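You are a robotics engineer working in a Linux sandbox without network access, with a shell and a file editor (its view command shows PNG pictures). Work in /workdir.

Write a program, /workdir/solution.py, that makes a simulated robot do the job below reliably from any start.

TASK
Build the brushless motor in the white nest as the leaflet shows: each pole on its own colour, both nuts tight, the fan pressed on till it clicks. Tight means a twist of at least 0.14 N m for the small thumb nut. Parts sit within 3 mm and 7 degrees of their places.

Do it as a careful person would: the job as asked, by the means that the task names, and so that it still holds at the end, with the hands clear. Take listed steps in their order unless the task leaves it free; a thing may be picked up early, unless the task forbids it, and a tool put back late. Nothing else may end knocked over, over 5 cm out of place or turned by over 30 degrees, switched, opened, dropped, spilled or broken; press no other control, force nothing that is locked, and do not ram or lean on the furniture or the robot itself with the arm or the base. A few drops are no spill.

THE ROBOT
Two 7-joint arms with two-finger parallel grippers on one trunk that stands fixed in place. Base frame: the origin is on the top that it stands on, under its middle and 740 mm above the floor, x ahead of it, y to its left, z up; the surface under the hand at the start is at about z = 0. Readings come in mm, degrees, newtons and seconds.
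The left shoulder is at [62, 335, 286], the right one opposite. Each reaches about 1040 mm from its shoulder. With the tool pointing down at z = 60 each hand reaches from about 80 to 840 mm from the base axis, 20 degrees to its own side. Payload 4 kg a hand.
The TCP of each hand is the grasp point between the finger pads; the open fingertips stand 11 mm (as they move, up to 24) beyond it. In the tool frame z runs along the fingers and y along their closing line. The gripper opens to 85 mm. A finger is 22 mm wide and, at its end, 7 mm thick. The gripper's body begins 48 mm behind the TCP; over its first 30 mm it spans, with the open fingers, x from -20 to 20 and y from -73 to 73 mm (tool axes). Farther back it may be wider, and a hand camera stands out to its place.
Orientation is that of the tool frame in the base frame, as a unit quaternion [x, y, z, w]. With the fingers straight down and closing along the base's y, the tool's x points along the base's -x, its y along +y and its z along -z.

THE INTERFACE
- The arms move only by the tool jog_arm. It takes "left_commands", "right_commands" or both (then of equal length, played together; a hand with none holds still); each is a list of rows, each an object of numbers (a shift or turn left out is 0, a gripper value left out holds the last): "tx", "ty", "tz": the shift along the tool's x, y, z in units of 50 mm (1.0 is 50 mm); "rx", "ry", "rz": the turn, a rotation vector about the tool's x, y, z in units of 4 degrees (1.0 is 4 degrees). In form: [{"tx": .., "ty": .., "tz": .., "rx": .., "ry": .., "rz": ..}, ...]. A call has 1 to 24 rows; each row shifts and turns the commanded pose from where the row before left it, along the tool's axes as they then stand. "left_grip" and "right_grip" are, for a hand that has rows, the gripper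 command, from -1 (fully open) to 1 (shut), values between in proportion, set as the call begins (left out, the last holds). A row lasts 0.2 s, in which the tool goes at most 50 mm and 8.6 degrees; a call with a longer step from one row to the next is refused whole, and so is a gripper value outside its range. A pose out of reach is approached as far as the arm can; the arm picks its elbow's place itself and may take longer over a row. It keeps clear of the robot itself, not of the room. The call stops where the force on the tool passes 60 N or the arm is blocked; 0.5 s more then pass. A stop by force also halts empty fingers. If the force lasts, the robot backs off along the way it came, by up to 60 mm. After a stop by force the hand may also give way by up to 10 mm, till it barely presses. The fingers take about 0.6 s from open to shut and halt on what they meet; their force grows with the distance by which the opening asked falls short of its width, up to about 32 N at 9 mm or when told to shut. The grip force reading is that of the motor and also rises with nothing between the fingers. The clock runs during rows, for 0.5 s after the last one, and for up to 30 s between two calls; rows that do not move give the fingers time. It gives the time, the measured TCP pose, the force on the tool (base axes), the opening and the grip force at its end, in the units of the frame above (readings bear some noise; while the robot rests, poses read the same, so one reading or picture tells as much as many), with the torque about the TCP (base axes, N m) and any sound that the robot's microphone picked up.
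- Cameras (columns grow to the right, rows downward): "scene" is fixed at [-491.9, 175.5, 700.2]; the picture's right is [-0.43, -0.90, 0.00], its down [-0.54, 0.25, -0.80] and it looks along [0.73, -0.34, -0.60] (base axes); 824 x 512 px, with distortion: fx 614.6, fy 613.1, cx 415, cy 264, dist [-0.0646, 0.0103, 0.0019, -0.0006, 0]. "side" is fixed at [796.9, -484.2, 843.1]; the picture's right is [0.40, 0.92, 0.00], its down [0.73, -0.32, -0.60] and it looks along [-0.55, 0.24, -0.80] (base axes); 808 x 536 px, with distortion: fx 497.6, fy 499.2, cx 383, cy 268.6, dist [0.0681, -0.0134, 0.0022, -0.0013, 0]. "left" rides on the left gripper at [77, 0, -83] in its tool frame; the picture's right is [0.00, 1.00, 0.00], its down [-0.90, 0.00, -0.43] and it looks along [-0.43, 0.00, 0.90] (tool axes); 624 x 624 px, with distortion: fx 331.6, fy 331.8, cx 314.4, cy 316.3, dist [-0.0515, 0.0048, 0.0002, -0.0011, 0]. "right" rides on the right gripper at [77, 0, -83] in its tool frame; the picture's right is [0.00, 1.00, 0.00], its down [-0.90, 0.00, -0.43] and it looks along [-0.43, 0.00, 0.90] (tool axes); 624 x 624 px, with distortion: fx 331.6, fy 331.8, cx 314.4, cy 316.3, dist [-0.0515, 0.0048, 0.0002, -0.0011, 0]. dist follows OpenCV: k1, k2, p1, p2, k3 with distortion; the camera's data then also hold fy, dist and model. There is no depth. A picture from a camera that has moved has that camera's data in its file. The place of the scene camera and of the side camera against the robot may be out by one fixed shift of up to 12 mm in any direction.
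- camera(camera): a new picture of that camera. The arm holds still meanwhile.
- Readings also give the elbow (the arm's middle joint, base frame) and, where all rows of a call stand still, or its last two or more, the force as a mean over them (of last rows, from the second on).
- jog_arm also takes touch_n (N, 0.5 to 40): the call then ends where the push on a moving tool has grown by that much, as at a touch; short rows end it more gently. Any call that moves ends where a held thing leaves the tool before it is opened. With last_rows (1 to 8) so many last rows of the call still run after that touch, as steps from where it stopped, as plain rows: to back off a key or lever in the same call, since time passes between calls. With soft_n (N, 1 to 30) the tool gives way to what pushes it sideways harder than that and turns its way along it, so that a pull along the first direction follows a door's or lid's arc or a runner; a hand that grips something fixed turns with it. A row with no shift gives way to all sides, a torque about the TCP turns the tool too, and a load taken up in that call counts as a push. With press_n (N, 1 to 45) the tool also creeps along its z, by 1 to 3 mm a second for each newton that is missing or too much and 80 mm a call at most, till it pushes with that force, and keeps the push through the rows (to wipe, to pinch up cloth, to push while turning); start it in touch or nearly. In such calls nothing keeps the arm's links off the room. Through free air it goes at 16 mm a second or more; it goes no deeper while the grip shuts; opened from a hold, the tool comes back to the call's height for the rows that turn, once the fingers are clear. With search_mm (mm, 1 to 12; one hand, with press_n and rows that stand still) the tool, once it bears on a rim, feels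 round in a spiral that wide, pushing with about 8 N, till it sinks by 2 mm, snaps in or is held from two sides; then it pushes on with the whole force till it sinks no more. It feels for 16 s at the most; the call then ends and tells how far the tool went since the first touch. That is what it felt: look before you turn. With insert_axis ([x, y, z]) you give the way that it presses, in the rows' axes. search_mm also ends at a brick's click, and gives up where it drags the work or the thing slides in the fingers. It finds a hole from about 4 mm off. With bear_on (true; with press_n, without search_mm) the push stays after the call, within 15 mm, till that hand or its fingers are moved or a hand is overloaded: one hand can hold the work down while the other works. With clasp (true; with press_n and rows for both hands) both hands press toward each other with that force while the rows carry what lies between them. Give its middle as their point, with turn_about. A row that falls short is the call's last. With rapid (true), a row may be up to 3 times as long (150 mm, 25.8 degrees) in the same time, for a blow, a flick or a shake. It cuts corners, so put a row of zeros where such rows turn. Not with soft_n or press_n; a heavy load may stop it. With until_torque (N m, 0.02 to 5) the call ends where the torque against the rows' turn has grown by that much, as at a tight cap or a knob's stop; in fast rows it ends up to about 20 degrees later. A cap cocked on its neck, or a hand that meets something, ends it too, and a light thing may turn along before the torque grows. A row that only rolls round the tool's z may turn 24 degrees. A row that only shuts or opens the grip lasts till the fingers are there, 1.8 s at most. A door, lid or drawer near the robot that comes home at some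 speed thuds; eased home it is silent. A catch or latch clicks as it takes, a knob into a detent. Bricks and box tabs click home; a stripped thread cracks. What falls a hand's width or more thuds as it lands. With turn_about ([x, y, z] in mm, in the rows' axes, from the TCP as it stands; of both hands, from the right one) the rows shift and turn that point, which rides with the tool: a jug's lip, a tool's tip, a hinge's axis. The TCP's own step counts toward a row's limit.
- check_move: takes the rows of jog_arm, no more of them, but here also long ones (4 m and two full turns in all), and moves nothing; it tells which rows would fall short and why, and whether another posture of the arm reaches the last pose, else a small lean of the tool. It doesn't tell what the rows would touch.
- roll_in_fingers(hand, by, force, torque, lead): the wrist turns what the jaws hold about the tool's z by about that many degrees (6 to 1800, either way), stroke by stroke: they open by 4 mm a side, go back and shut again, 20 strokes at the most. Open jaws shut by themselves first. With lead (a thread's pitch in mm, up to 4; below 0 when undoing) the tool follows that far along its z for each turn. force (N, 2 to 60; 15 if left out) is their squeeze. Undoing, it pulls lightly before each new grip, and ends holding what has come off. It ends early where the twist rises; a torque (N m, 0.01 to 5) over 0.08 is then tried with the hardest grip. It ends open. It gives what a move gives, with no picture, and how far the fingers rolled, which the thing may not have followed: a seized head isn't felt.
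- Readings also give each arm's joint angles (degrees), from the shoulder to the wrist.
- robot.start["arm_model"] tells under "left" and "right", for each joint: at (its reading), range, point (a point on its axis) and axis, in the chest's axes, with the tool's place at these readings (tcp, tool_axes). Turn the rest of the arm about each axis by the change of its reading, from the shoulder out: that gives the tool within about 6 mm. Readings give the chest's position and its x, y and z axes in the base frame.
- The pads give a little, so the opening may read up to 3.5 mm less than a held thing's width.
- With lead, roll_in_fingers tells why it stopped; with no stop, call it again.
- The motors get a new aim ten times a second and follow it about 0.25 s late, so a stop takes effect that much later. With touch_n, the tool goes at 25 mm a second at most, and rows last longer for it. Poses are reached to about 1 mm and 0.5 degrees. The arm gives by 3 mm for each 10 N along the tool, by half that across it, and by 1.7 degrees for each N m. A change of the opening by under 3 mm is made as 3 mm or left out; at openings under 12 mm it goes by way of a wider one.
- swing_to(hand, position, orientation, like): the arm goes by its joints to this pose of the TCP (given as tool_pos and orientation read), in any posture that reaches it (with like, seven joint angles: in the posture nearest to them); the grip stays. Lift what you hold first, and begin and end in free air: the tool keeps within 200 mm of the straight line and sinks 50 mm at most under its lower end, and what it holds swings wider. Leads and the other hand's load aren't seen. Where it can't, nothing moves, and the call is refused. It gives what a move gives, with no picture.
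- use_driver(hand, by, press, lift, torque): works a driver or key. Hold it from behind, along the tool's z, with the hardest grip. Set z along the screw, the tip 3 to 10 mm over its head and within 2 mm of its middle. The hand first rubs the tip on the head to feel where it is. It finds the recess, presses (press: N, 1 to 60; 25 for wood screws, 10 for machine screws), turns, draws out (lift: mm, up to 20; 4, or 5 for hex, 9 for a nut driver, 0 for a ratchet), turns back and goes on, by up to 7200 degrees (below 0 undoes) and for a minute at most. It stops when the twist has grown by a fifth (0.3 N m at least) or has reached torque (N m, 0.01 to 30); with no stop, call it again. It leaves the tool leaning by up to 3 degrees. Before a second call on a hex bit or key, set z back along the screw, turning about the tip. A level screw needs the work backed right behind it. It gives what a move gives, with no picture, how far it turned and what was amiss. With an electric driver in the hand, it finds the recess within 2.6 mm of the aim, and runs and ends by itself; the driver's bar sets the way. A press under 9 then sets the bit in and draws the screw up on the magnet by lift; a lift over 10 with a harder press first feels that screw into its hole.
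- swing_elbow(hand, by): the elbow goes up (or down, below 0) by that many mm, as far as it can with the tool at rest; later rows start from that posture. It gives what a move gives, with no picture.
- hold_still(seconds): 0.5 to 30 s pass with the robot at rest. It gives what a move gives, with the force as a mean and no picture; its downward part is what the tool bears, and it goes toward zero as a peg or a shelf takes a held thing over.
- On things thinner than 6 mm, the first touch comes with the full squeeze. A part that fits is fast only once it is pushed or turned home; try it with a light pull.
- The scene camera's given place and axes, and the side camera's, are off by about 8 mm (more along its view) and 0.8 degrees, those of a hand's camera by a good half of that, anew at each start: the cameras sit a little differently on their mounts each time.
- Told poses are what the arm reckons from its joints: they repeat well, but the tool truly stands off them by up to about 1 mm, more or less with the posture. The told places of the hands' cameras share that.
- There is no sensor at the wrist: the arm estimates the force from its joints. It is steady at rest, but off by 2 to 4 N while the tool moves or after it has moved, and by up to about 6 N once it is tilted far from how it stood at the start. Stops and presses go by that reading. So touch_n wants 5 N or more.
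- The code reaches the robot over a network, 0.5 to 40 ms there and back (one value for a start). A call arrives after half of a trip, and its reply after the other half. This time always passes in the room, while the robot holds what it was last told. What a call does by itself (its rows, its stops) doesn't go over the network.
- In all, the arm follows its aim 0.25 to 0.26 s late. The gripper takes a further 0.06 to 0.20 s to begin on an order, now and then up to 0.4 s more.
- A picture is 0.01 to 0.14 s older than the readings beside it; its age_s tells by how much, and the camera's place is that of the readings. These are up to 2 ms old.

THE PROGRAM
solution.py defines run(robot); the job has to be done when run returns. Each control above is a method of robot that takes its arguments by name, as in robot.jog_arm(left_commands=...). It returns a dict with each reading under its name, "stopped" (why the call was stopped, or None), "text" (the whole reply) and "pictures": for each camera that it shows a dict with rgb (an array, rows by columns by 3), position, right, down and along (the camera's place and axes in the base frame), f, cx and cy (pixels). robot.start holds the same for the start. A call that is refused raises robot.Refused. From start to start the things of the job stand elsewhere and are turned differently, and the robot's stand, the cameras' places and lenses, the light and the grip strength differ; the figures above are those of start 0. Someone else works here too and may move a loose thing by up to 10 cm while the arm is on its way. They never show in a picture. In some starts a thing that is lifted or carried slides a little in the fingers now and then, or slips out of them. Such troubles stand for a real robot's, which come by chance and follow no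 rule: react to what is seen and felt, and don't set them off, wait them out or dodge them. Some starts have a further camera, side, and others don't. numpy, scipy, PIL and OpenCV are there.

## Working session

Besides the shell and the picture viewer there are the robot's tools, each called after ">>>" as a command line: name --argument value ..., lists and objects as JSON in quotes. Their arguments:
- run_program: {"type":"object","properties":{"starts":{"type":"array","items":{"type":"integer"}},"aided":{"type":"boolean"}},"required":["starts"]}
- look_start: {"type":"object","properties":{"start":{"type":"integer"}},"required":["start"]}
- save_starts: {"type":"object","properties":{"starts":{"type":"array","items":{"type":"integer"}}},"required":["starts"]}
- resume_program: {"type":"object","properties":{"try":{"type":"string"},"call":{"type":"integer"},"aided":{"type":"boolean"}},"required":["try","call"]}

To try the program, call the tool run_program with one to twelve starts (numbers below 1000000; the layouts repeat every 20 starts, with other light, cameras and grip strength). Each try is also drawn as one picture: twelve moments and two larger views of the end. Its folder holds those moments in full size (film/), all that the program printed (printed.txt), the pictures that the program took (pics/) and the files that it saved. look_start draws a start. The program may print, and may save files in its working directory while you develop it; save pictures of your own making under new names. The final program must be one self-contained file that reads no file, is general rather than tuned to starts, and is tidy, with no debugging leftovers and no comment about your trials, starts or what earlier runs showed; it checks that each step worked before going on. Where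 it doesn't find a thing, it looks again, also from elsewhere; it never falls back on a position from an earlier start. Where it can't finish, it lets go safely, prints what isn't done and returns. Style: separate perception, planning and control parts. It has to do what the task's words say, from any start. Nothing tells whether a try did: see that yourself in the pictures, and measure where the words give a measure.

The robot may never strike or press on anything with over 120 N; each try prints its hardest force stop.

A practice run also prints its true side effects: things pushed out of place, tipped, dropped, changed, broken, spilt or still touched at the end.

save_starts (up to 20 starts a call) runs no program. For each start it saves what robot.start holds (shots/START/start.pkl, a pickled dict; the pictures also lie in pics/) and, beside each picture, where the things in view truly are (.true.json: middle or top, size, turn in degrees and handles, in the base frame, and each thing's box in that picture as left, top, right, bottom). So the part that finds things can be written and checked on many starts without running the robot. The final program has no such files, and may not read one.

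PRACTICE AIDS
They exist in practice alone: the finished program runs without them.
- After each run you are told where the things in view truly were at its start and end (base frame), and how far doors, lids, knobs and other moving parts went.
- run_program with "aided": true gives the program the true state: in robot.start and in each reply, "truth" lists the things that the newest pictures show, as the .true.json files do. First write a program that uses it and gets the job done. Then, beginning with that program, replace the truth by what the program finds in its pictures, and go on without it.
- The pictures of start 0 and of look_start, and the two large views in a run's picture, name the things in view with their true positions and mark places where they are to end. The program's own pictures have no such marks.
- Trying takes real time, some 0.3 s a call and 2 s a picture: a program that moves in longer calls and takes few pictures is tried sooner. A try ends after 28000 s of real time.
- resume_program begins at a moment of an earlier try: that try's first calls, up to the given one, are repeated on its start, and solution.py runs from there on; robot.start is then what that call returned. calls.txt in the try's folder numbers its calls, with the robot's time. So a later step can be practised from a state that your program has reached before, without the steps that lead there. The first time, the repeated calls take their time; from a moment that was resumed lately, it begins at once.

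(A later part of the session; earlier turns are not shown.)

```bash
cd /workdir && ls && wc -l src/*.py && cat dev/build.py && cat solution.py
```

```text
dev
pics
runs
shots
solution.py
src
start0
tmp
   162 src/a_base.py
   253 src/b_vision.py
   228 src/c_models.py
   340 src/c_search.py
   504 src/d_plan.py
   152 src/e_control.py
   404 src/f_job.py
  2043 total
import glob, sys
src = ''.join(open(f).read() for f in sorted(glob.glob('/workdir/src/*.py')))
open('/workdir/dev/core.py', 'w').write(src.rstrip() + '\n')
if len(sys.argv) > 1 and sys.argv[1] == 'final':
    open('/workdir/solution.py', 'w').write(src.rstrip() + '\n')
import sys
sys.path.insert(0, '/workdir/dev')
from drops2 import *
def run(robot):
    Drops2.sets = dict(zip((181, 183, 184, 189, 191, 193), SETS))
    Trial(robot, cls=Drops2).go()
```

```bash
cd /workdir && cat src/a_base.py src/b_vision.py
```

```text
"""Builds the brushless motor in the white nest, step by step as the leaflet shows.

The file has five parts: geometry, perception, planning, control and the job itself.
Lengths are in mm and angles in degrees; places are in the robot's base frame.
"""
import contextlib
import copy
import functools
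import heapq
import itertools

import cv2
import numpy as np
from scipy import ndimage
from scipy.spatial.transform import Rotation

# ======================================================================================
# Geometry: poses and simple shapes
# ======================================================================================

UP = np.array([0.0, 0.0, 1.0])


def vec(*values):
    return np.array(values, float)


def norm(v):
    return np.linalg.norm(v, axis=-1)


def wrap(angle, period=360.0):
    return (angle + period / 2) % period - period / 2


def bearing_of(v):
    return float(np.degrees(np.arctan2(v[1], v[0])))


def heading(angle):
    return vec(np.cos(np.radians(angle)), np.sin(np.radians(angle)), 0)


def rot(x=0.0, y=0.0, z=0.0):
    """The matrix of a rotation vector."""
    return cv2.Rodrigues(np.radians(vec(x, y, z)))[0]


def rotvec(matrix):
    return Rotation.from_matrix(matrix).as_rotvec(degrees=True)


def squared_up(matrix):
    """The rotation nearest to a matrix of rounded numbers."""
    u, _, vt = np.linalg.svd(matrix)
    return u @ vt


class Pose:
    """A place and an orientation; `a @ b` chains poses, `a @ points` moves points."""

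    def __init__(self, p=(0, 0, 0), R=None):
        self.p = np.array(p, float)
        self.R = np.eye(3) if R is None else R

    def __matmul__(self, other):
        if isinstance(other, Pose):
            return Pose(self @ other.p, self.R @ other.R)
        return np.asarray(other, float) @ self.R.T + self.p

    @property
    def inv(self):
        return Pose(-self.R.T @ self.p, self.R.T)

    @property
    def yaw(self):
        return bearing_of(self.R[:, 1]) - 90

    @property
    def tilt(self):
        return float(np.degrees(np.arccos(np.clip(self.R[2, 2], -1, 1))))

    def shifted(self, v):
        return Pose(self.p + v, self.R)

    def raised(self, dz):
        return self.shifted(dz * UP)

    def at_height(self, z):
        return self.raised(z - self.p[2])

    def turned(self, R, about):
        return Pose(about + R @ (self.p - about), R @ self.R)


def upright(p, yaw=0.0):
    return Pose(p, rot(z=yaw))


def pointing_down(p, yaw, pitch=0.0):
    """A tool pose. The hand camera looks towards `yaw`; a positive pitch lifts the camera."""
    return Pose(p, rot(z=yaw) @ rot(y=pitch) @ np.diag([-1.0, 1.0, -1.0]))


def circle(r, z, x=0.0, n=48):
    a = np.arange(n) * 2 * np.pi / n
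    return np.c_[x + r * np.cos(a), r * np.sin(a), np.full(n, float(z))]


def cylinder(r, z0, z1, x=0.0, n=48):
    return np.r_[circle(r, z0, x, n), circle(r, z1, x, n)]


def prism(outline, z0, z1):
    return np.array([(x, y, z) for z in (z0, z1) for x, y in outline], float)


def box(x0, x1, y0, y1, z0, z1):
    return prism(list(itertools.product((x0, x1), (y0, y1))), z0, z1)


def loft(*sections, step=8.0):
    """Points on the skin of a body whose sections are rectangles (z, x0, x1, y0, y1)."""
    points = []
    for first, last in itertools.pairwise(sections):
        for z, x0, x1, y0, y1 in np.linspace(first, last, int(abs(last[0] - first[0]) / step) + 2):
            xs, ys = (np.linspace(a, b, int((b - a) / step) + 2) for a, b in ((x0, x1), (y0, y1)))
            points += [(x, y, z) for x in xs for y in ys if x in (x0, x1) or y in (y0, y1) or z == sections[0][0]]
    return np.array(points)


class Block:
    """A box with rounded upright edges; with neither length nor width it is a cylinder.

    `paint` tells the colours that it shows, where they can be relied on.
    """

    def __init__(self, radius, z0, z1, x=0.0, half=(0, 0), pose=Pose(), paint=0):
        self.radius, self.z0, self.z1, self.half, self.paint = radius, z0, z1, vec(*half), paint
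        self.pose = pose @ Pose((x, 0, 0))

    def at(self, pose):
        return Block(self.radius, self.z0, self.z1, 0.0, self.half, pose @ self.pose, self.paint)

    def distance(self, points):
        q = (points - self.pose.p) @ self.pose.R
        beside = np.abs(q[..., :2]) - self.half
        beside = norm(np.maximum(beside, 0)) + np.minimum(beside.max(-1), 0) - self.radius
        above = np.maximum(self.z0 - q[..., 2], q[..., 2] - self.z1)
        return np.hypot(np.maximum(beside, 0), np.maximum(above, 0)) + np.minimum(np.maximum(beside, above), 0)

    @property
    def points(self):
        ring = circle(1.0, 0, n=16) @ rot(z=11.25).T
        ring = self.radius * ring[:, :2] + np.sign(ring[:, :2]) * self.half
        return self.pose @ np.array([(x, y, z) for z in np.linspace(self.z0, self.z1, 4) for x, y in ring])


def distance_to(blocks, points):
    return np.min([block.distance(points) for block in blocks], 0)


# ======================================================================================
# Perception: cameras and the fitting of outlines
# ======================================================================================

CAMERA_PLACE = vec(77, 0, -83)
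GREEN, DEEP_GREEN, BLACK, GREY, RED, COPPER, YELLOW, BLUE = (1 << bit for bit in range(8))


def fingertip(opening):
    """How far the fingertips stand beyond the TCP at this opening."""
    return float(np.interp(opening, (0, 12, 21, 32, 43, 54, 64, 75, 85),
                           (23.8, 24.1, 24.0, 23.2, 22.0, 20.2, 17.9, 14.6, 10.8)))


def finger_solids(opening):
    """Convex pieces that cover the gripper as its own camera sees it, in the tool frame."""
    tip, half = fingertip(opening), opening / 2
    solids = [box(-22, 22, -45, 45, -100, -46)]
    for side in (np.diag([1.0, 1, 1]), np.diag([1.0, -1, 1])):
        pad = np.r_[box(-11, 11, half, half + 7, tip - 39, tip - 3.5), box(-7, 7, half, half + 7, tip, tip)]
        bone = box(-8, 8, half + 6, half + 14, tip - 39, tip - 6)
        links = np.r_[box(-16, 16, half + 4, half + 33, tip - 58, tip - 39), box(-20, 20, 5, 76, -75, -60)]
        solids += [pad @ side, bone @ side, links @ side]
    return solids


class Mount:
    """How a hand camera sits on its tool: as told, and as it truly does."""

    def __init__(self, told):
        self.told = told
        self.true = told


class View:
    """A picture from a hand camera, with the tool pose and the opening it was taken at."""

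    def __init__(self, picture, mount, tool, opening):
        self.rgb = np.asarray(picture["rgb"])
        self.mount, self.tool, self.opening = mount, tool, opening
        self.lens = np.array([[picture["f"], 0, picture["cx"]],
                              [0, picture.get("fy", picture["f"]), picture["cy"]], [0, 0, 1]], float)
        self.dist = np.array(picture.get("dist", np.zeros(5)), float)
        self._clear = None

    @property
    def camera(self):
        return self.tool @ self.mount.true

    def project(self, points):
        """Pixels of points; what lies behind or far beside the camera lands outside the picture."""
        c = self.camera.inv @ points
        depth = np.maximum(c[..., 2], np.hypot(c[..., 0], c[..., 1]) / 3 + 1e-6)
        x, y = c[..., 0] / depth, c[..., 1] / depth
        k1, k2, p1, p2, k3 = self.dist
        r2 = np.minimum(x * x + y * y, 2.5)
        gain = 1 + r2 * (k1 + r2 * (k2 + r2 * k3))
        x, y = (x * gain + 2 * p1 * x * y + p2 * (r2 + 2 * x * x),
                y * gain + p1 * (r2 + 2 * y * y) + 2 * p2 * x * y)
        return np.stack([self.lens[0, 0] * x + self.lens[0, 2], self.lens[1, 1] * y + self.lens[1, 2]], -1)

    def covered_by(self, solids, margin):
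        """The mask of the pixels within `margin` of the given convex solids."""
        mask = np.zeros(self.rgb.shape[:2], np.uint8)
        for solid in solids:
            hull = cv2.convexHull(np.round(16 * self.project(solid)).astype(np.int32))
            cv2.fillConvexPoly(mask, hull, 1, shift=4)
        return cv2.dilate(mask, disc(margin)) > 0

    @property
    def clear(self):
        """The mask of the pixels that the gripper does not hide."""
        if self._clear is None or self._clear[0] is not self.mount.true:
            margin = 14 if self.mount.true is self.mount.told else 3
            mask = ~self.covered_by([self.tool @ s for s in finger_solids(self.opening)], margin)
            mask[:3], mask[-3:], mask[:, :3], mask[:, -3:] = False, False, False, False
            self._clear = (self.mount.true, mask)
        return self._clear[1]

    def shows(self, points):
        return bool(np.all(mask_at(self.clear, self.project(points))))

    def paints(self):
        """The class of each pixel's colour."""
        hue, vividness, value = cv2.split(cv2.cvtColor(self.rgb.astype(np.float32) / 255, cv2.COLOR_RGB2HSV))
        green = np.where(vividness < 0.7, GREEN, DEEP_GREEN)
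        return np.select([value < 0.21, vividness < 0.27, hue < 13, hue < 36, hue < 90, hue < 187, hue < 290],
                         [BLACK, GREY, RED, COPPER, YELLOW, green, BLUE], RED).astype(np.uint8)

    def colours(self, pixels, method=cv2.INTER_LINEAR):
        """The colours at a two-dimensional array of pixels."""
        pixels = pixels.astype(np.float32)
        return cv2.remap(self.rgb.astype(np.float32), pixels[..., 0], pixels[..., 1], method)


def camera_pose(picture):
    return Pose(picture["position"], squared_up(np.c_[picture["right"], picture["down"], picture["along"]]))


def disc(radius):
    return cv2.getStructuringElement(cv2.MORPH_ELLIPSE, (2 * radius + 1, 2 * radius + 1))


def mask_at(mask, pixels):
    col = np.clip(np.round(pixels[..., 0]).astype(int), 0, mask.shape[1] - 1)
    row = np.clip(np.round(pixels[..., 1]).astype(int), 0, mask.shape[0] - 1)
    return mask[row, col]


def tone(*weights):
    """A measure of colour that is a weighted sum of red, green and blue."""
    return lambda rgb: rgb @ np.array(weights, np.float32)


LIGHT, DARK = tone(1 / 3, 1 / 3, 1 / 3), tone(-1 / 3, -1 / 3, -1 / 3)
PALE, WARM = tone(0.7, -0.2, 0.3), tone(0.8, -0.8, 0)
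HUES = {"red": tone(0.7, -0.5, -0.2), "yellow": tone(0.5, 0.2, -0.7), "blue": tone(-0.3, -0.5, 0.8)}


def brassy(rgb):
    return 200 * (rgb[..., 0] - rgb[..., 2]) / (np.abs(rgb[..., 0] + rgb[..., 2]) + 20)


def olive(rgb):
    return 200 * (rgb @ vec(1, 1, -2)) / (np.abs(rgb.sum(-1)) + 20)


def vivid(rgb):
    return rgb.max(-1) - rgb.min(-1)


def dull(rgb):
    return -vivid(rgb)


class Outline:
    """The outline of a convex solid, inside which `measure` is higher than around it.

    `where` picks the stretches to use, from their points and the eye in the part's frame;
    `behind` lists solids of the same part that may hide them.
    """

    def __init__(self, solid, measure, where=None, behind=()):
        self.solid, self.measure, self.where, self.behind = solid, measure, where, list(behind)

    def samples(self, view, pose, step):
        """Points along the outline in the part's frame, and its outward normals in the picture."""
        pixels = view.project(pose @ self.solid)
        first = cv2.convexHull(pixels.astype(np.float32), returnPoints=False)[:, 0]
        second = np.roll(first, -1)
        sides = pixels[second] - pixels[first]
        lengths = np.maximum(norm(sides), 1e-6)
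        ends = np.r_[0, np.cumsum(lengths)]
        along = np.arange(step / 2, ends[-1], step)
        k = np.searchsorted(ends, along, "right") - 1
        share = ((along - ends[k]) / lengths[k])[:, None]
        eye = pose.inv @ view.camera.p
        a, b = self.solid[first[k]], self.solid[second[k]]
        near, far = norm(a - eye)[:, None], norm(b - eye)[:, None]
        points = a + (b - a) * share * near / (share * near + (1 - share) * far)
        normals = np.c_[sides[k, 1], -sides[k, 0]] / lengths[k, None]
        if np.sum((pixels[first[k]] - pixels.mean(0)) * normals) < 0:
            normals = -normals
        keep = np.ones(len(points), bool) if self.where is None else self.where(points, eye)
        if self.behind and keep.any():
            hidden = view.covered_by([pose @ s for s in self.behind], 1)
            keep &= ~mask_at(hidden, view.project(pose @ points))
        return points[keep], normals[keep]


def find_edges(view, pixels, normals, reach, measure):
    """How far along each normal the measure drops most steeply, and whether it clearly does."""
    steps = np.arange(-reach - 1.5, reach + 1.51, 0.5)
    profile = measure(view.colours(pixels[:, None] + steps[None, :, None] * normals[:, None], cv2.INTER_CUBIC))
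    drop = profile[:, :-4] + profile[:, 1:-3] - profile[:, 3:-1] - profile[:, 4:]
    steps = steps[2:-2]
    rows = np.arange(len(drop))
    k = np.argmax(drop[:, 1:-1] * np.exp(-0.5 * (steps[1:-1] / reach) ** 2), 1) + 1
    for _ in range(2):
        k = np.clip(k + (drop[rows, k + 1] > drop[rows, k]) - (drop[rows, k - 1] > drop[rows, k]), 1, len(steps) - 2)
    before, peak, after = drop[rows, k - 1], drop[rows, k], drop[rows, k + 1]
    offsets = steps[k] + 0.25 * (before - after) / np.minimum(before - 2 * peak + after, -1e-3)
    return offsets, (peak > 14) & (peak >= before) & (peak >= after)


def match_outlines(model, pose, view, reach, hiders, step):
    """Model points with their normals, the edges found for them, and how many were sought."""
    usable = view.clear & ~view.covered_by(hiders, 2) if len(hiders) else view.clear
    found, sought = [(np.zeros((0, 3)), np.zeros((0, 2)), np.zeros((0, 2)))], 0
    for outline in model:
        points, normals = outline.samples(view, pose, step)
        pixels = view.project(pose @ points)
        keep = mask_at(usable, pixels)
        if keep.any():
            points, normals, pixels = points[keep], normals[keep], pixels[keep]
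            offsets, good = find_edges(view, pixels, normals, reach, outline.measure)
            found.append((points[good], normals[good], (pixels + offsets[:, None] * normals)[good]))
            sought += len(points)
    return *(np.concatenate(column) for column in zip(*found)), sought


class Fit:
    """A fitted pose, the share of the model's outlines seen there, and their length in pixels."""

    def __init__(self, pose, score, length):
        self.pose, self.score, self.length = pose, score, length


def fit_pose(model, pose, views, freedom=(10, 10, 0, 0, 0, 20), reaches=(6, 4, 2.5, 2), pivot=(0, 0, 0),
             axes=None, hiders=(), mount_freedom=(0,) * 6, step=1.5):
    """Moves a model till its outlines lie on the edges in the views.

    `freedom` tells how far the pose may be off along and about `axes` (the base's if left
    out), turning about `pivot` in the part's frame; `mount_freedom` does so for the camera.
    """
    axes = np.eye(3) if axes is None else axes
    spread = vec(*freedom, *mount_freedom)
    free = spread > 0
    prior = np.diag(1 / spread[free] ** 2)
    moved, score, length = np.zeros(12), 0.0, 0.0
    for reach in reaches:
        centre = pose @ pivot
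        slopes, errors, sought = [], [], 0
        for view in views:
            points, normals, edges, count = match_outlines(model, pose, view, reach, hiders, step)
            points = pose @ points
            pixels = view.project(points)
            g = np.stack([np.sum((view.project(points + 0.01 * e) - pixels) * normals, 1) / 0.01
                          for e in np.eye(3)], 1)
            slopes.append(np.c_[g @ axes, np.radians(np.cross(points - centre, g)) @ axes, -g @ view.tool.R,
                                -np.radians(np.cross(points - view.camera.p, g)) @ view.tool.R])
            errors.append(np.sum((pixels - edges) * normals, 1))
            sought += count
        slope, error = np.concatenate(slopes)[:, free], np.concatenate(errors)
        if len(error) < 8:
            return Fit(pose, 0.0, sought * step)
        change = np.zeros(free.sum())
        for scale in np.maximum(reach * vec(1, 0.6, 0.4, 0.3, 0.2, 0.2), 0.5):
            weight = (1 + ((error + slope @ change) / scale) ** 2) ** -1.5
            change = -np.linalg.solve(slope.T @ (weight[:, None] * slope) + prior,
                                      slope.T @ (weight * error) + prior @ moved[free])
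        score, length = float(np.sum(np.abs(error + slope @ change) < 0.9) / sought), sought * step
        delta = np.zeros(12)
        delta[free] = change
        moved += delta
        pose = pose.turned(rot(*(axes @ delta[3:6])), centre).shifted(axes @ delta[:3])
        if free[6:].any():
            mount = views[0].mount
            mount.true = Pose(mount.true.p + delta[6:9], rot(*delta[9:]) @ mount.true.R)
    return Fit(pose, score, length)
```

```bash
cd /workdir && cat src/c_models.py
```

```text
# ======================================================================================
# Perception: what the parts look like. Each has its origin in the middle of its foot.
# ======================================================================================

NEST_TOP = 32.0
STUD_X = 36.0
POLE_RADIUS = 19.0          # from the motor's axis to the middle of a pole
PAINTS = {"red": RED, "yellow": YELLOW, "blue": BLUE}
ON_ITS_SIDE, UPSIDE_DOWN = rot(y=90), rot(x=180)


class Pinch:
    """Where on a part the fingers may close: the pads' middle, their line and the width.

    Fingers that come turned by `skew` turn the part into line as they close.
    """

    def __init__(self, centre, axis, width, skew=0.0):
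        self.centre, self.axis, self.width, self.skew = vec(*centre), axis, width, skew


def all_round(z, width, x=0.0):
    return [Pinch((x, 0, z), heading(angle), width) for angle in range(0, 180, 15)]


class Kind:
    """A kind of thing: the outlines that it shows, its rough shape, and where to grip it.

    It is fitted by one of its `holds`; `others` serve to move it about. It looks the same
    when turned by `period`. Besides upright, it may come to rest as in `lying`. Where other
    outlines show once it is built in, or when it lies on its side, `top` and `side` give them.
    """

    def __init__(self, name, model, blocks, holds=(), others=(), count=1, period=15, lying=(), top=None, side=None):
        self.name, self.model, self.blocks, self.count, self.period = name, model, blocks, count, period
        self.top, self.side = top or model, side or model
        self.holds, self.pinches = holds, [*holds, *others]
        self.points = np.concatenate([block.points for block in blocks])
        self.height, self.width = self.points[:, 2].max(), np.ptp(self.points[:, 1])
        self.stances = [self.resting(R) for R in (np.eye(3), *lying)]

    def outlines(self, pose):
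        return self.side if 45 < pose.tilt < 135 else self.model

    def resting(self, R):
        """The pose in which it rests on the level 0, turned by R, with its middle over the origin."""
        return Pose(R @ UP * (-self.height / 2, -self.height / 2, 0) - (self.points @ R.T)[:, 2].min() * UP, R)


class Thing:
    """A thing of some kind at some pose."""

    def __init__(self, kind, pose):
        self.kind, self.pose = kind, pose

    @property
    def blocks(self):
        return [block.at(self.pose) for block in self.kind.blocks]

    @property
    def points(self):
        return self.pose @ self.kind.points

    @property
    def solids(self):
        return [block.points for block in self.blocks]

    @property
    def middle(self):
        return self.pose @ (0, 0, self.kind.height / 2)

    @property
    def bottom(self):
        return self.points[:, 2].min()

    @property
    def stands(self):
        return self.pose.tilt < 6

    def overlaps(self, other):
        """Whether the two would take up the same place on the bench."""
        hulls = [cv2.convexHull(thing.points[:, :2].astype(np.float32)) for thing in (self, other)]
        return cv2.intersectConvexConvex(*hulls)[0] > 0.25 * min(map(cv2.contourArea, hulls))


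def near_side(points, eye):
    return np.sum(points * (eye - points) * (1, 1, 0), 1) > 0


def seen_from(low, high):
    """Picks the points from which the eye is so many degrees above the part's level."""
    def where(points, eye):
        elevation = np.degrees(np.arcsin((eye[2] - points[:, 2]) / norm(eye - points)))
        return (low <= elevation) & (elevation <= high)
    return where


ABOVE, BESIDE, BELOW = seen_from(30, 90), seen_from(-45, 40), seen_from(-90, -30)


def nest_kind():
    outlines, blocks = [], []
    section = ((0, 0), (5.9, 0), (5.9, 6), (2, 6), (0, 4.1))
    for x, y in itertools.product((1, -1), repeat=2):
        pose = upright((28.5 * x, 14.6 * y, NEST_TOP), bearing_of(heading(54.3) * (x, y, 0)))
        outlines.append(Outline(pose @ [(out, end, z) for out, z in section for end in (-7.95, 7.95)], DARK))
        blocks.append(Block(0, 0, 6, 3, (3, 8), pose, BLACK))
    return Kind("nest", outlines, [*blocks, Block(47, 0, NEST_TOP, paint=GREY), Block(0, 0, 9, half=(59, 52), paint=GREY)],
                period=180)


def diamond(z0, z1):
    return np.r_[cylinder(28, z0, z1), cylinder(7, z0, z1, STUD_X), cylinder(7, z0, z1, -STUD_X)]


def diamond_blocks(height):
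    return [Block(radius, 0, height, half=(half, 0), paint=GREY) for radius, half in ((28, 0), (18, 18), (7, STUD_X))]


def front_flange_kind():
    floor, rim = 8.2, 14.0

    def in_pocket(points, eye):
        return (np.abs(wrap(np.degrees(np.arctan2(points[:, 1], points[:, 0])), 60)) > 9) & ABOVE(points, eye)

    def mid_rib(points, eye):
        return (np.abs(norm(points[:, :2]) - 18) < 3.2) & ABOVE(points, eye)

    posts = [Block(radius, z0, z1, x, paint=paint) for x in (STUD_X, -STUD_X)
             for radius, z0, z1, paint in ((5, 8, 57, GREY), (3, 57, 73, 0))]
    hiders = [post.points for post in posts]
    outlines = [Outline(cylinder(12.8, floor, rim - 1), dull, in_pocket, hiders),
                Outline(circle(23.4, floor), vivid, lambda *seen: in_pocket(*seen) & ~near_side(*seen), hiders),
                Outline(circle(23.7, rim), vivid, lambda *seen: in_pocket(*seen) & near_side(*seen), hiders)]
    for angle in range(0, 360, 60):
        rib = np.r_[box(12, 24, -1.0, 1.0, floor, rim - 1), box(12, 24, -0.4, 0.4, rim, rim)]
        outlines.append(Outline(rib @ rot(z=angle).T, dull, mid_rib, hiders))
    base, not_above = diamond(0, 8), seen_from(-90, 30)
    outlines += [Outline(solid, PALE, not_above, [base])
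                 for solid in (cylinder(24.5, 8, rim), cylinder(3.1, 8, 57, STUD_X), cylinder(3.1, 8, 57, -STUD_X))]
    blocks = [Block(24, 8, 10, paint=RED | YELLOW | BLUE), Block(13, 8, rim), *diamond_blocks(8), *posts]
    return Kind("front flange", outlines, blocks, [Pinch((0, 0, 7.2), heading(90), 56)],
                all_round(48, 9.5, STUD_X) + all_round(48, 9.5, -STUD_X), period=180, lying=[rot(y=111) @ rot(z=90)])


def wedge(inner, outer, gap, z0, z1):
    """A piece of a pole, which fills a sixth of a ring; its x runs outwards."""
    end = np.radians(30) - np.arcsin(gap / outer)
    half = inner * np.tan(np.radians(30)) - gap / np.cos(np.radians(30))
    arc = [(outer * np.cos(a), outer * np.sin(a)) for a in np.linspace(-end, end, 9)]
    return prism(arc + [(inner, half), (inner, -half)], z0, z1) - (POLE_RADIUS, 0, 0)


def pole_kind(colour):
    cap = wedge(13, 24.8, 0.35, 32, 36)
    foot = np.r_[wedge(13.5, 23.3, 1.4, 0, 6), wedge(13, 24.8, 0.35, 6, 7.6)]
    outlines = [Outline(cap, HUES[colour], lambda points, eye: near_side(points, eye) | (eye[2] > 32)),
                Outline(foot, HUES[colour], lambda points, eye: (near_side(points, eye) | (eye[2] < 7)) & (eye[2] < 1.2 * norm(eye[:2])))]
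    blocks = [Block(4, z0, z1, half=(2, 8), paint=paint)
              for z0, z1, paint in ((32, 36, PAINTS[colour]), (0, 7, PAINTS[colour]), (7, 32, GREY | BLACK | COPPER))]
    others = [*(Pinch((0, 0, 22), heading(0), 12, skew) for skew in (0, 20, -20)),
              *(Pinch((2.6, 0, z), heading(90), 24) for z in (22, 27, 15)),
              *(Pinch((x, 0, 18), UP, 36) for x in (2.5, -2.5))]
    return Kind(colour + " pole", outlines, blocks, [Pinch((0, 0, 32), heading(0), 12)], others,
                count=2, period=360, lying=[*(ON_ITS_SIDE @ rot(z=roll) for roll in (0, 180, 120, -120)), UPSIDE_DOWN],
                top=[Outline(cap, HUES[colour], lambda points, _: points[:, 2] > 35.9)])


def rotor_kind():
    magnet, sleeve, collar = cylinder(11.4, 33, 55.5), cylinder(7, 26, 33), cylinder(3.3, 56, 72.5)
    outlines = [Outline(magnet, DARK, seen_from(40, 90)), Outline(magnet, DARK, BESIDE, [sleeve, collar]),
                Outline(sleeve, brassy, BESIDE, [magnet]), Outline(collar, PALE, BESIDE, [magnet]),
                Outline(cylinder(2.35, 0, 28), PALE, BESIDE, [sleeve]), Outline(cylinder(2.35, 70, 100), PALE, BESIDE, [collar])]
    blocks = [Block(11.5, 33, 56, paint=BLACK), Block(7, 26, 33, paint=YELLOW), Block(4.2, 56, 72.5), Block(3, 0, 26), Block(3, 72.5, 100)]
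    return Kind("rotor", outlines, blocks, all_round(84, 6), [*all_round(44.5, 23), *all_round(14, 6)], lying=[ON_ITS_SIDE],
                top=[Outline(circle(4.5, 70), LIGHT, near_side),
                     Outline(cylinder(2.8, 72, 100), DARK, lambda points, _: abs(points[:, 2] - 86.5) < 11.5)])


def rear_flange_kind():
    outlines = [Outline(diamond(9, 9), PALE, ABOVE), Outline(diamond(0, 0), PALE, BELOW),
                Outline(circle(4.35, 9), DARK, ABOVE), Outline(circle(5.1, 4.5), DARK, BELOW), Outline(circle(12.3, 0), DARK, BELOW)]
    outlines += [Outline(circle(r, z, x), DARK, where) for x in (STUD_X, -STUD_X) for r, z, where in ((2.9, 9, ABOVE), (3.7, 0, BELOW))]
    return Kind("rear flange", outlines, diamond_blocks(9), [Pinch((0, 0, 7.5), heading(90), 56)],
                [Pinch((0, 0, 4.5), heading(90 + angle), 56) for angle in (-25, 25)], period=180, lying=[UPSIDE_DOWN])


def nut_kind():
    def far_side(points, eye):
        """The near wall mirrors the mat."""
        return ~near_side(points, eye) & ~BESIDE(points, eye)

    head, boss = cylinder(9.75, 4.2, 12.7), cylinder(5.8, 0, 4.2)
    outlines = [Outline(head, HUES["yellow"], far_side, [boss]), Outline(head, brassy, BESIDE, [boss]),
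                Outline(boss, brassy, behind=[head]), Outline(circle(2.65, 13), DARK, ABOVE), Outline(circle(3.1, 1.8), DARK, BELOW),
                *(Outline(circle(6.1, z), measure, lambda *seen: BELOW(*seen) & near_side(*seen)) for z, measure in ((1, LIGHT), (4.5, DARK)))]
    return Kind("thumb nut", outlines, [Block(10, 4, 13, paint=YELLOW), Block(5.7, 0, 4, paint=YELLOW)], all_round(9.5, 20),
                count=2, lying=[ON_ITS_SIDE, UPSIDE_DOWN], side=[Outline(head, olive, behind=[boss]), Outline(boss, olive, behind=[head])])


NEST = nest_kind()
FRONT_FLANGE = front_flange_kind()
POLES = {colour: pole_kind(colour) for colour in PAINTS}
ROTOR, REAR_FLANGE, NUT = rotor_kind(), rear_flange_kind(), nut_kind()
RING = Kind("connection ring", [Outline(cylinder(23.9, 3.8, 10.6), WARM), Outline(circle(7, 10.8), DARK, ABOVE), Outline(circle(13.6, 10.8), DARK, ABOVE),
                                Outline(circle(8.9, 0), DARK, BELOW), Outline(circle(11.2, 0), LIGHT, BELOW)],
            [Block(24, 4, 11.5, paint=COPPER), Block(11.5, 0, 4)], all_round(10, 48), period=30, lying=[UPSIDE_DOWN])
HOUSING = Kind("housing", [Outline(cylinder(28, 0, 47.6), DARK)], [Block(28, 0, 48, paint=BLACK)], all_round(36, 56),
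               [*all_round(24, 56), Pinch((-19, 0, 24), UP, 48)], lying=[ON_ITS_SIDE])
BEARING = Kind("bearing", [Outline(circle(r, z), measure, where) for r, measure in ((9.2, DARK), (5.4, LIGHT))
                           for z, where in ((7, seen_from(20, 90)), (0, seen_from(-90, -20)))],
               [Block(11, 0, 7, paint=GREY | BLACK)], all_round(7.2, 22), lying=[ON_ITS_SIDE])
FAN = Kind("fan", [Outline(cylinder(21.9, 0, 2), PALE, lambda *seen: near_side(*seen) | BELOW(*seen)),
                   Outline(circle(3.1, 1), DARK, BELOW)],
           [Block(22, 0, 8, paint=GREY), Block(21, 8, 15)], all_round(7.2, 44), lying=[UPSIDE_DOWN])
KINDS = [FRONT_FLANGE, *POLES.values(), ROTOR, RING, HOUSING, BEARING, REAR_FLANGE, NUT, FAN]

STAND_TOP = 6.0
STAND = Kind("stand", [Outline(box(-25, 25, -25, 25, 0, STAND_TOP), PALE), Outline(cylinder(11.4, 38, 61.5), DARK)],
             [Block(0, 0, STAND_TOP, half=(25, 25), paint=GREY), Block(14, 0, 34)], period=90)
TRAY = Kind("tray", [Outline(box(-82.5, 82.5, -54.5, 54.5, 0, 4), PALE)], [Block(0, 0, 4, half=(82.5, 54.5), paint=GREY)], period=180)
TRAY_RIMS = [Block(0, 0, 9, half=(15, 8.5), pose=Pose((x, y, 0))) for x in (-51, 0, 51) for y in (-28.5, 28.5)]
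SLOPE = Pose(R=rot(y=-60))
LEAFLET = Kind("leaflet", [Outline(SLOPE @ box(0, 306, -210, 210, 0, 0), PALE)], [Block(0, -120, 0, 153, (153, 210), SLOPE)])
MAST_BLOCKS = [Block(46, 0, 46, -7), Block(36, 46, 92, -3), Block(8, 90, 117, -28, (73, 15)), Block(33, 88, 123, -78),
               Block(20, 0, 700, pose=Pose((0, 0, 100), rot(y=-14.5)))]
```

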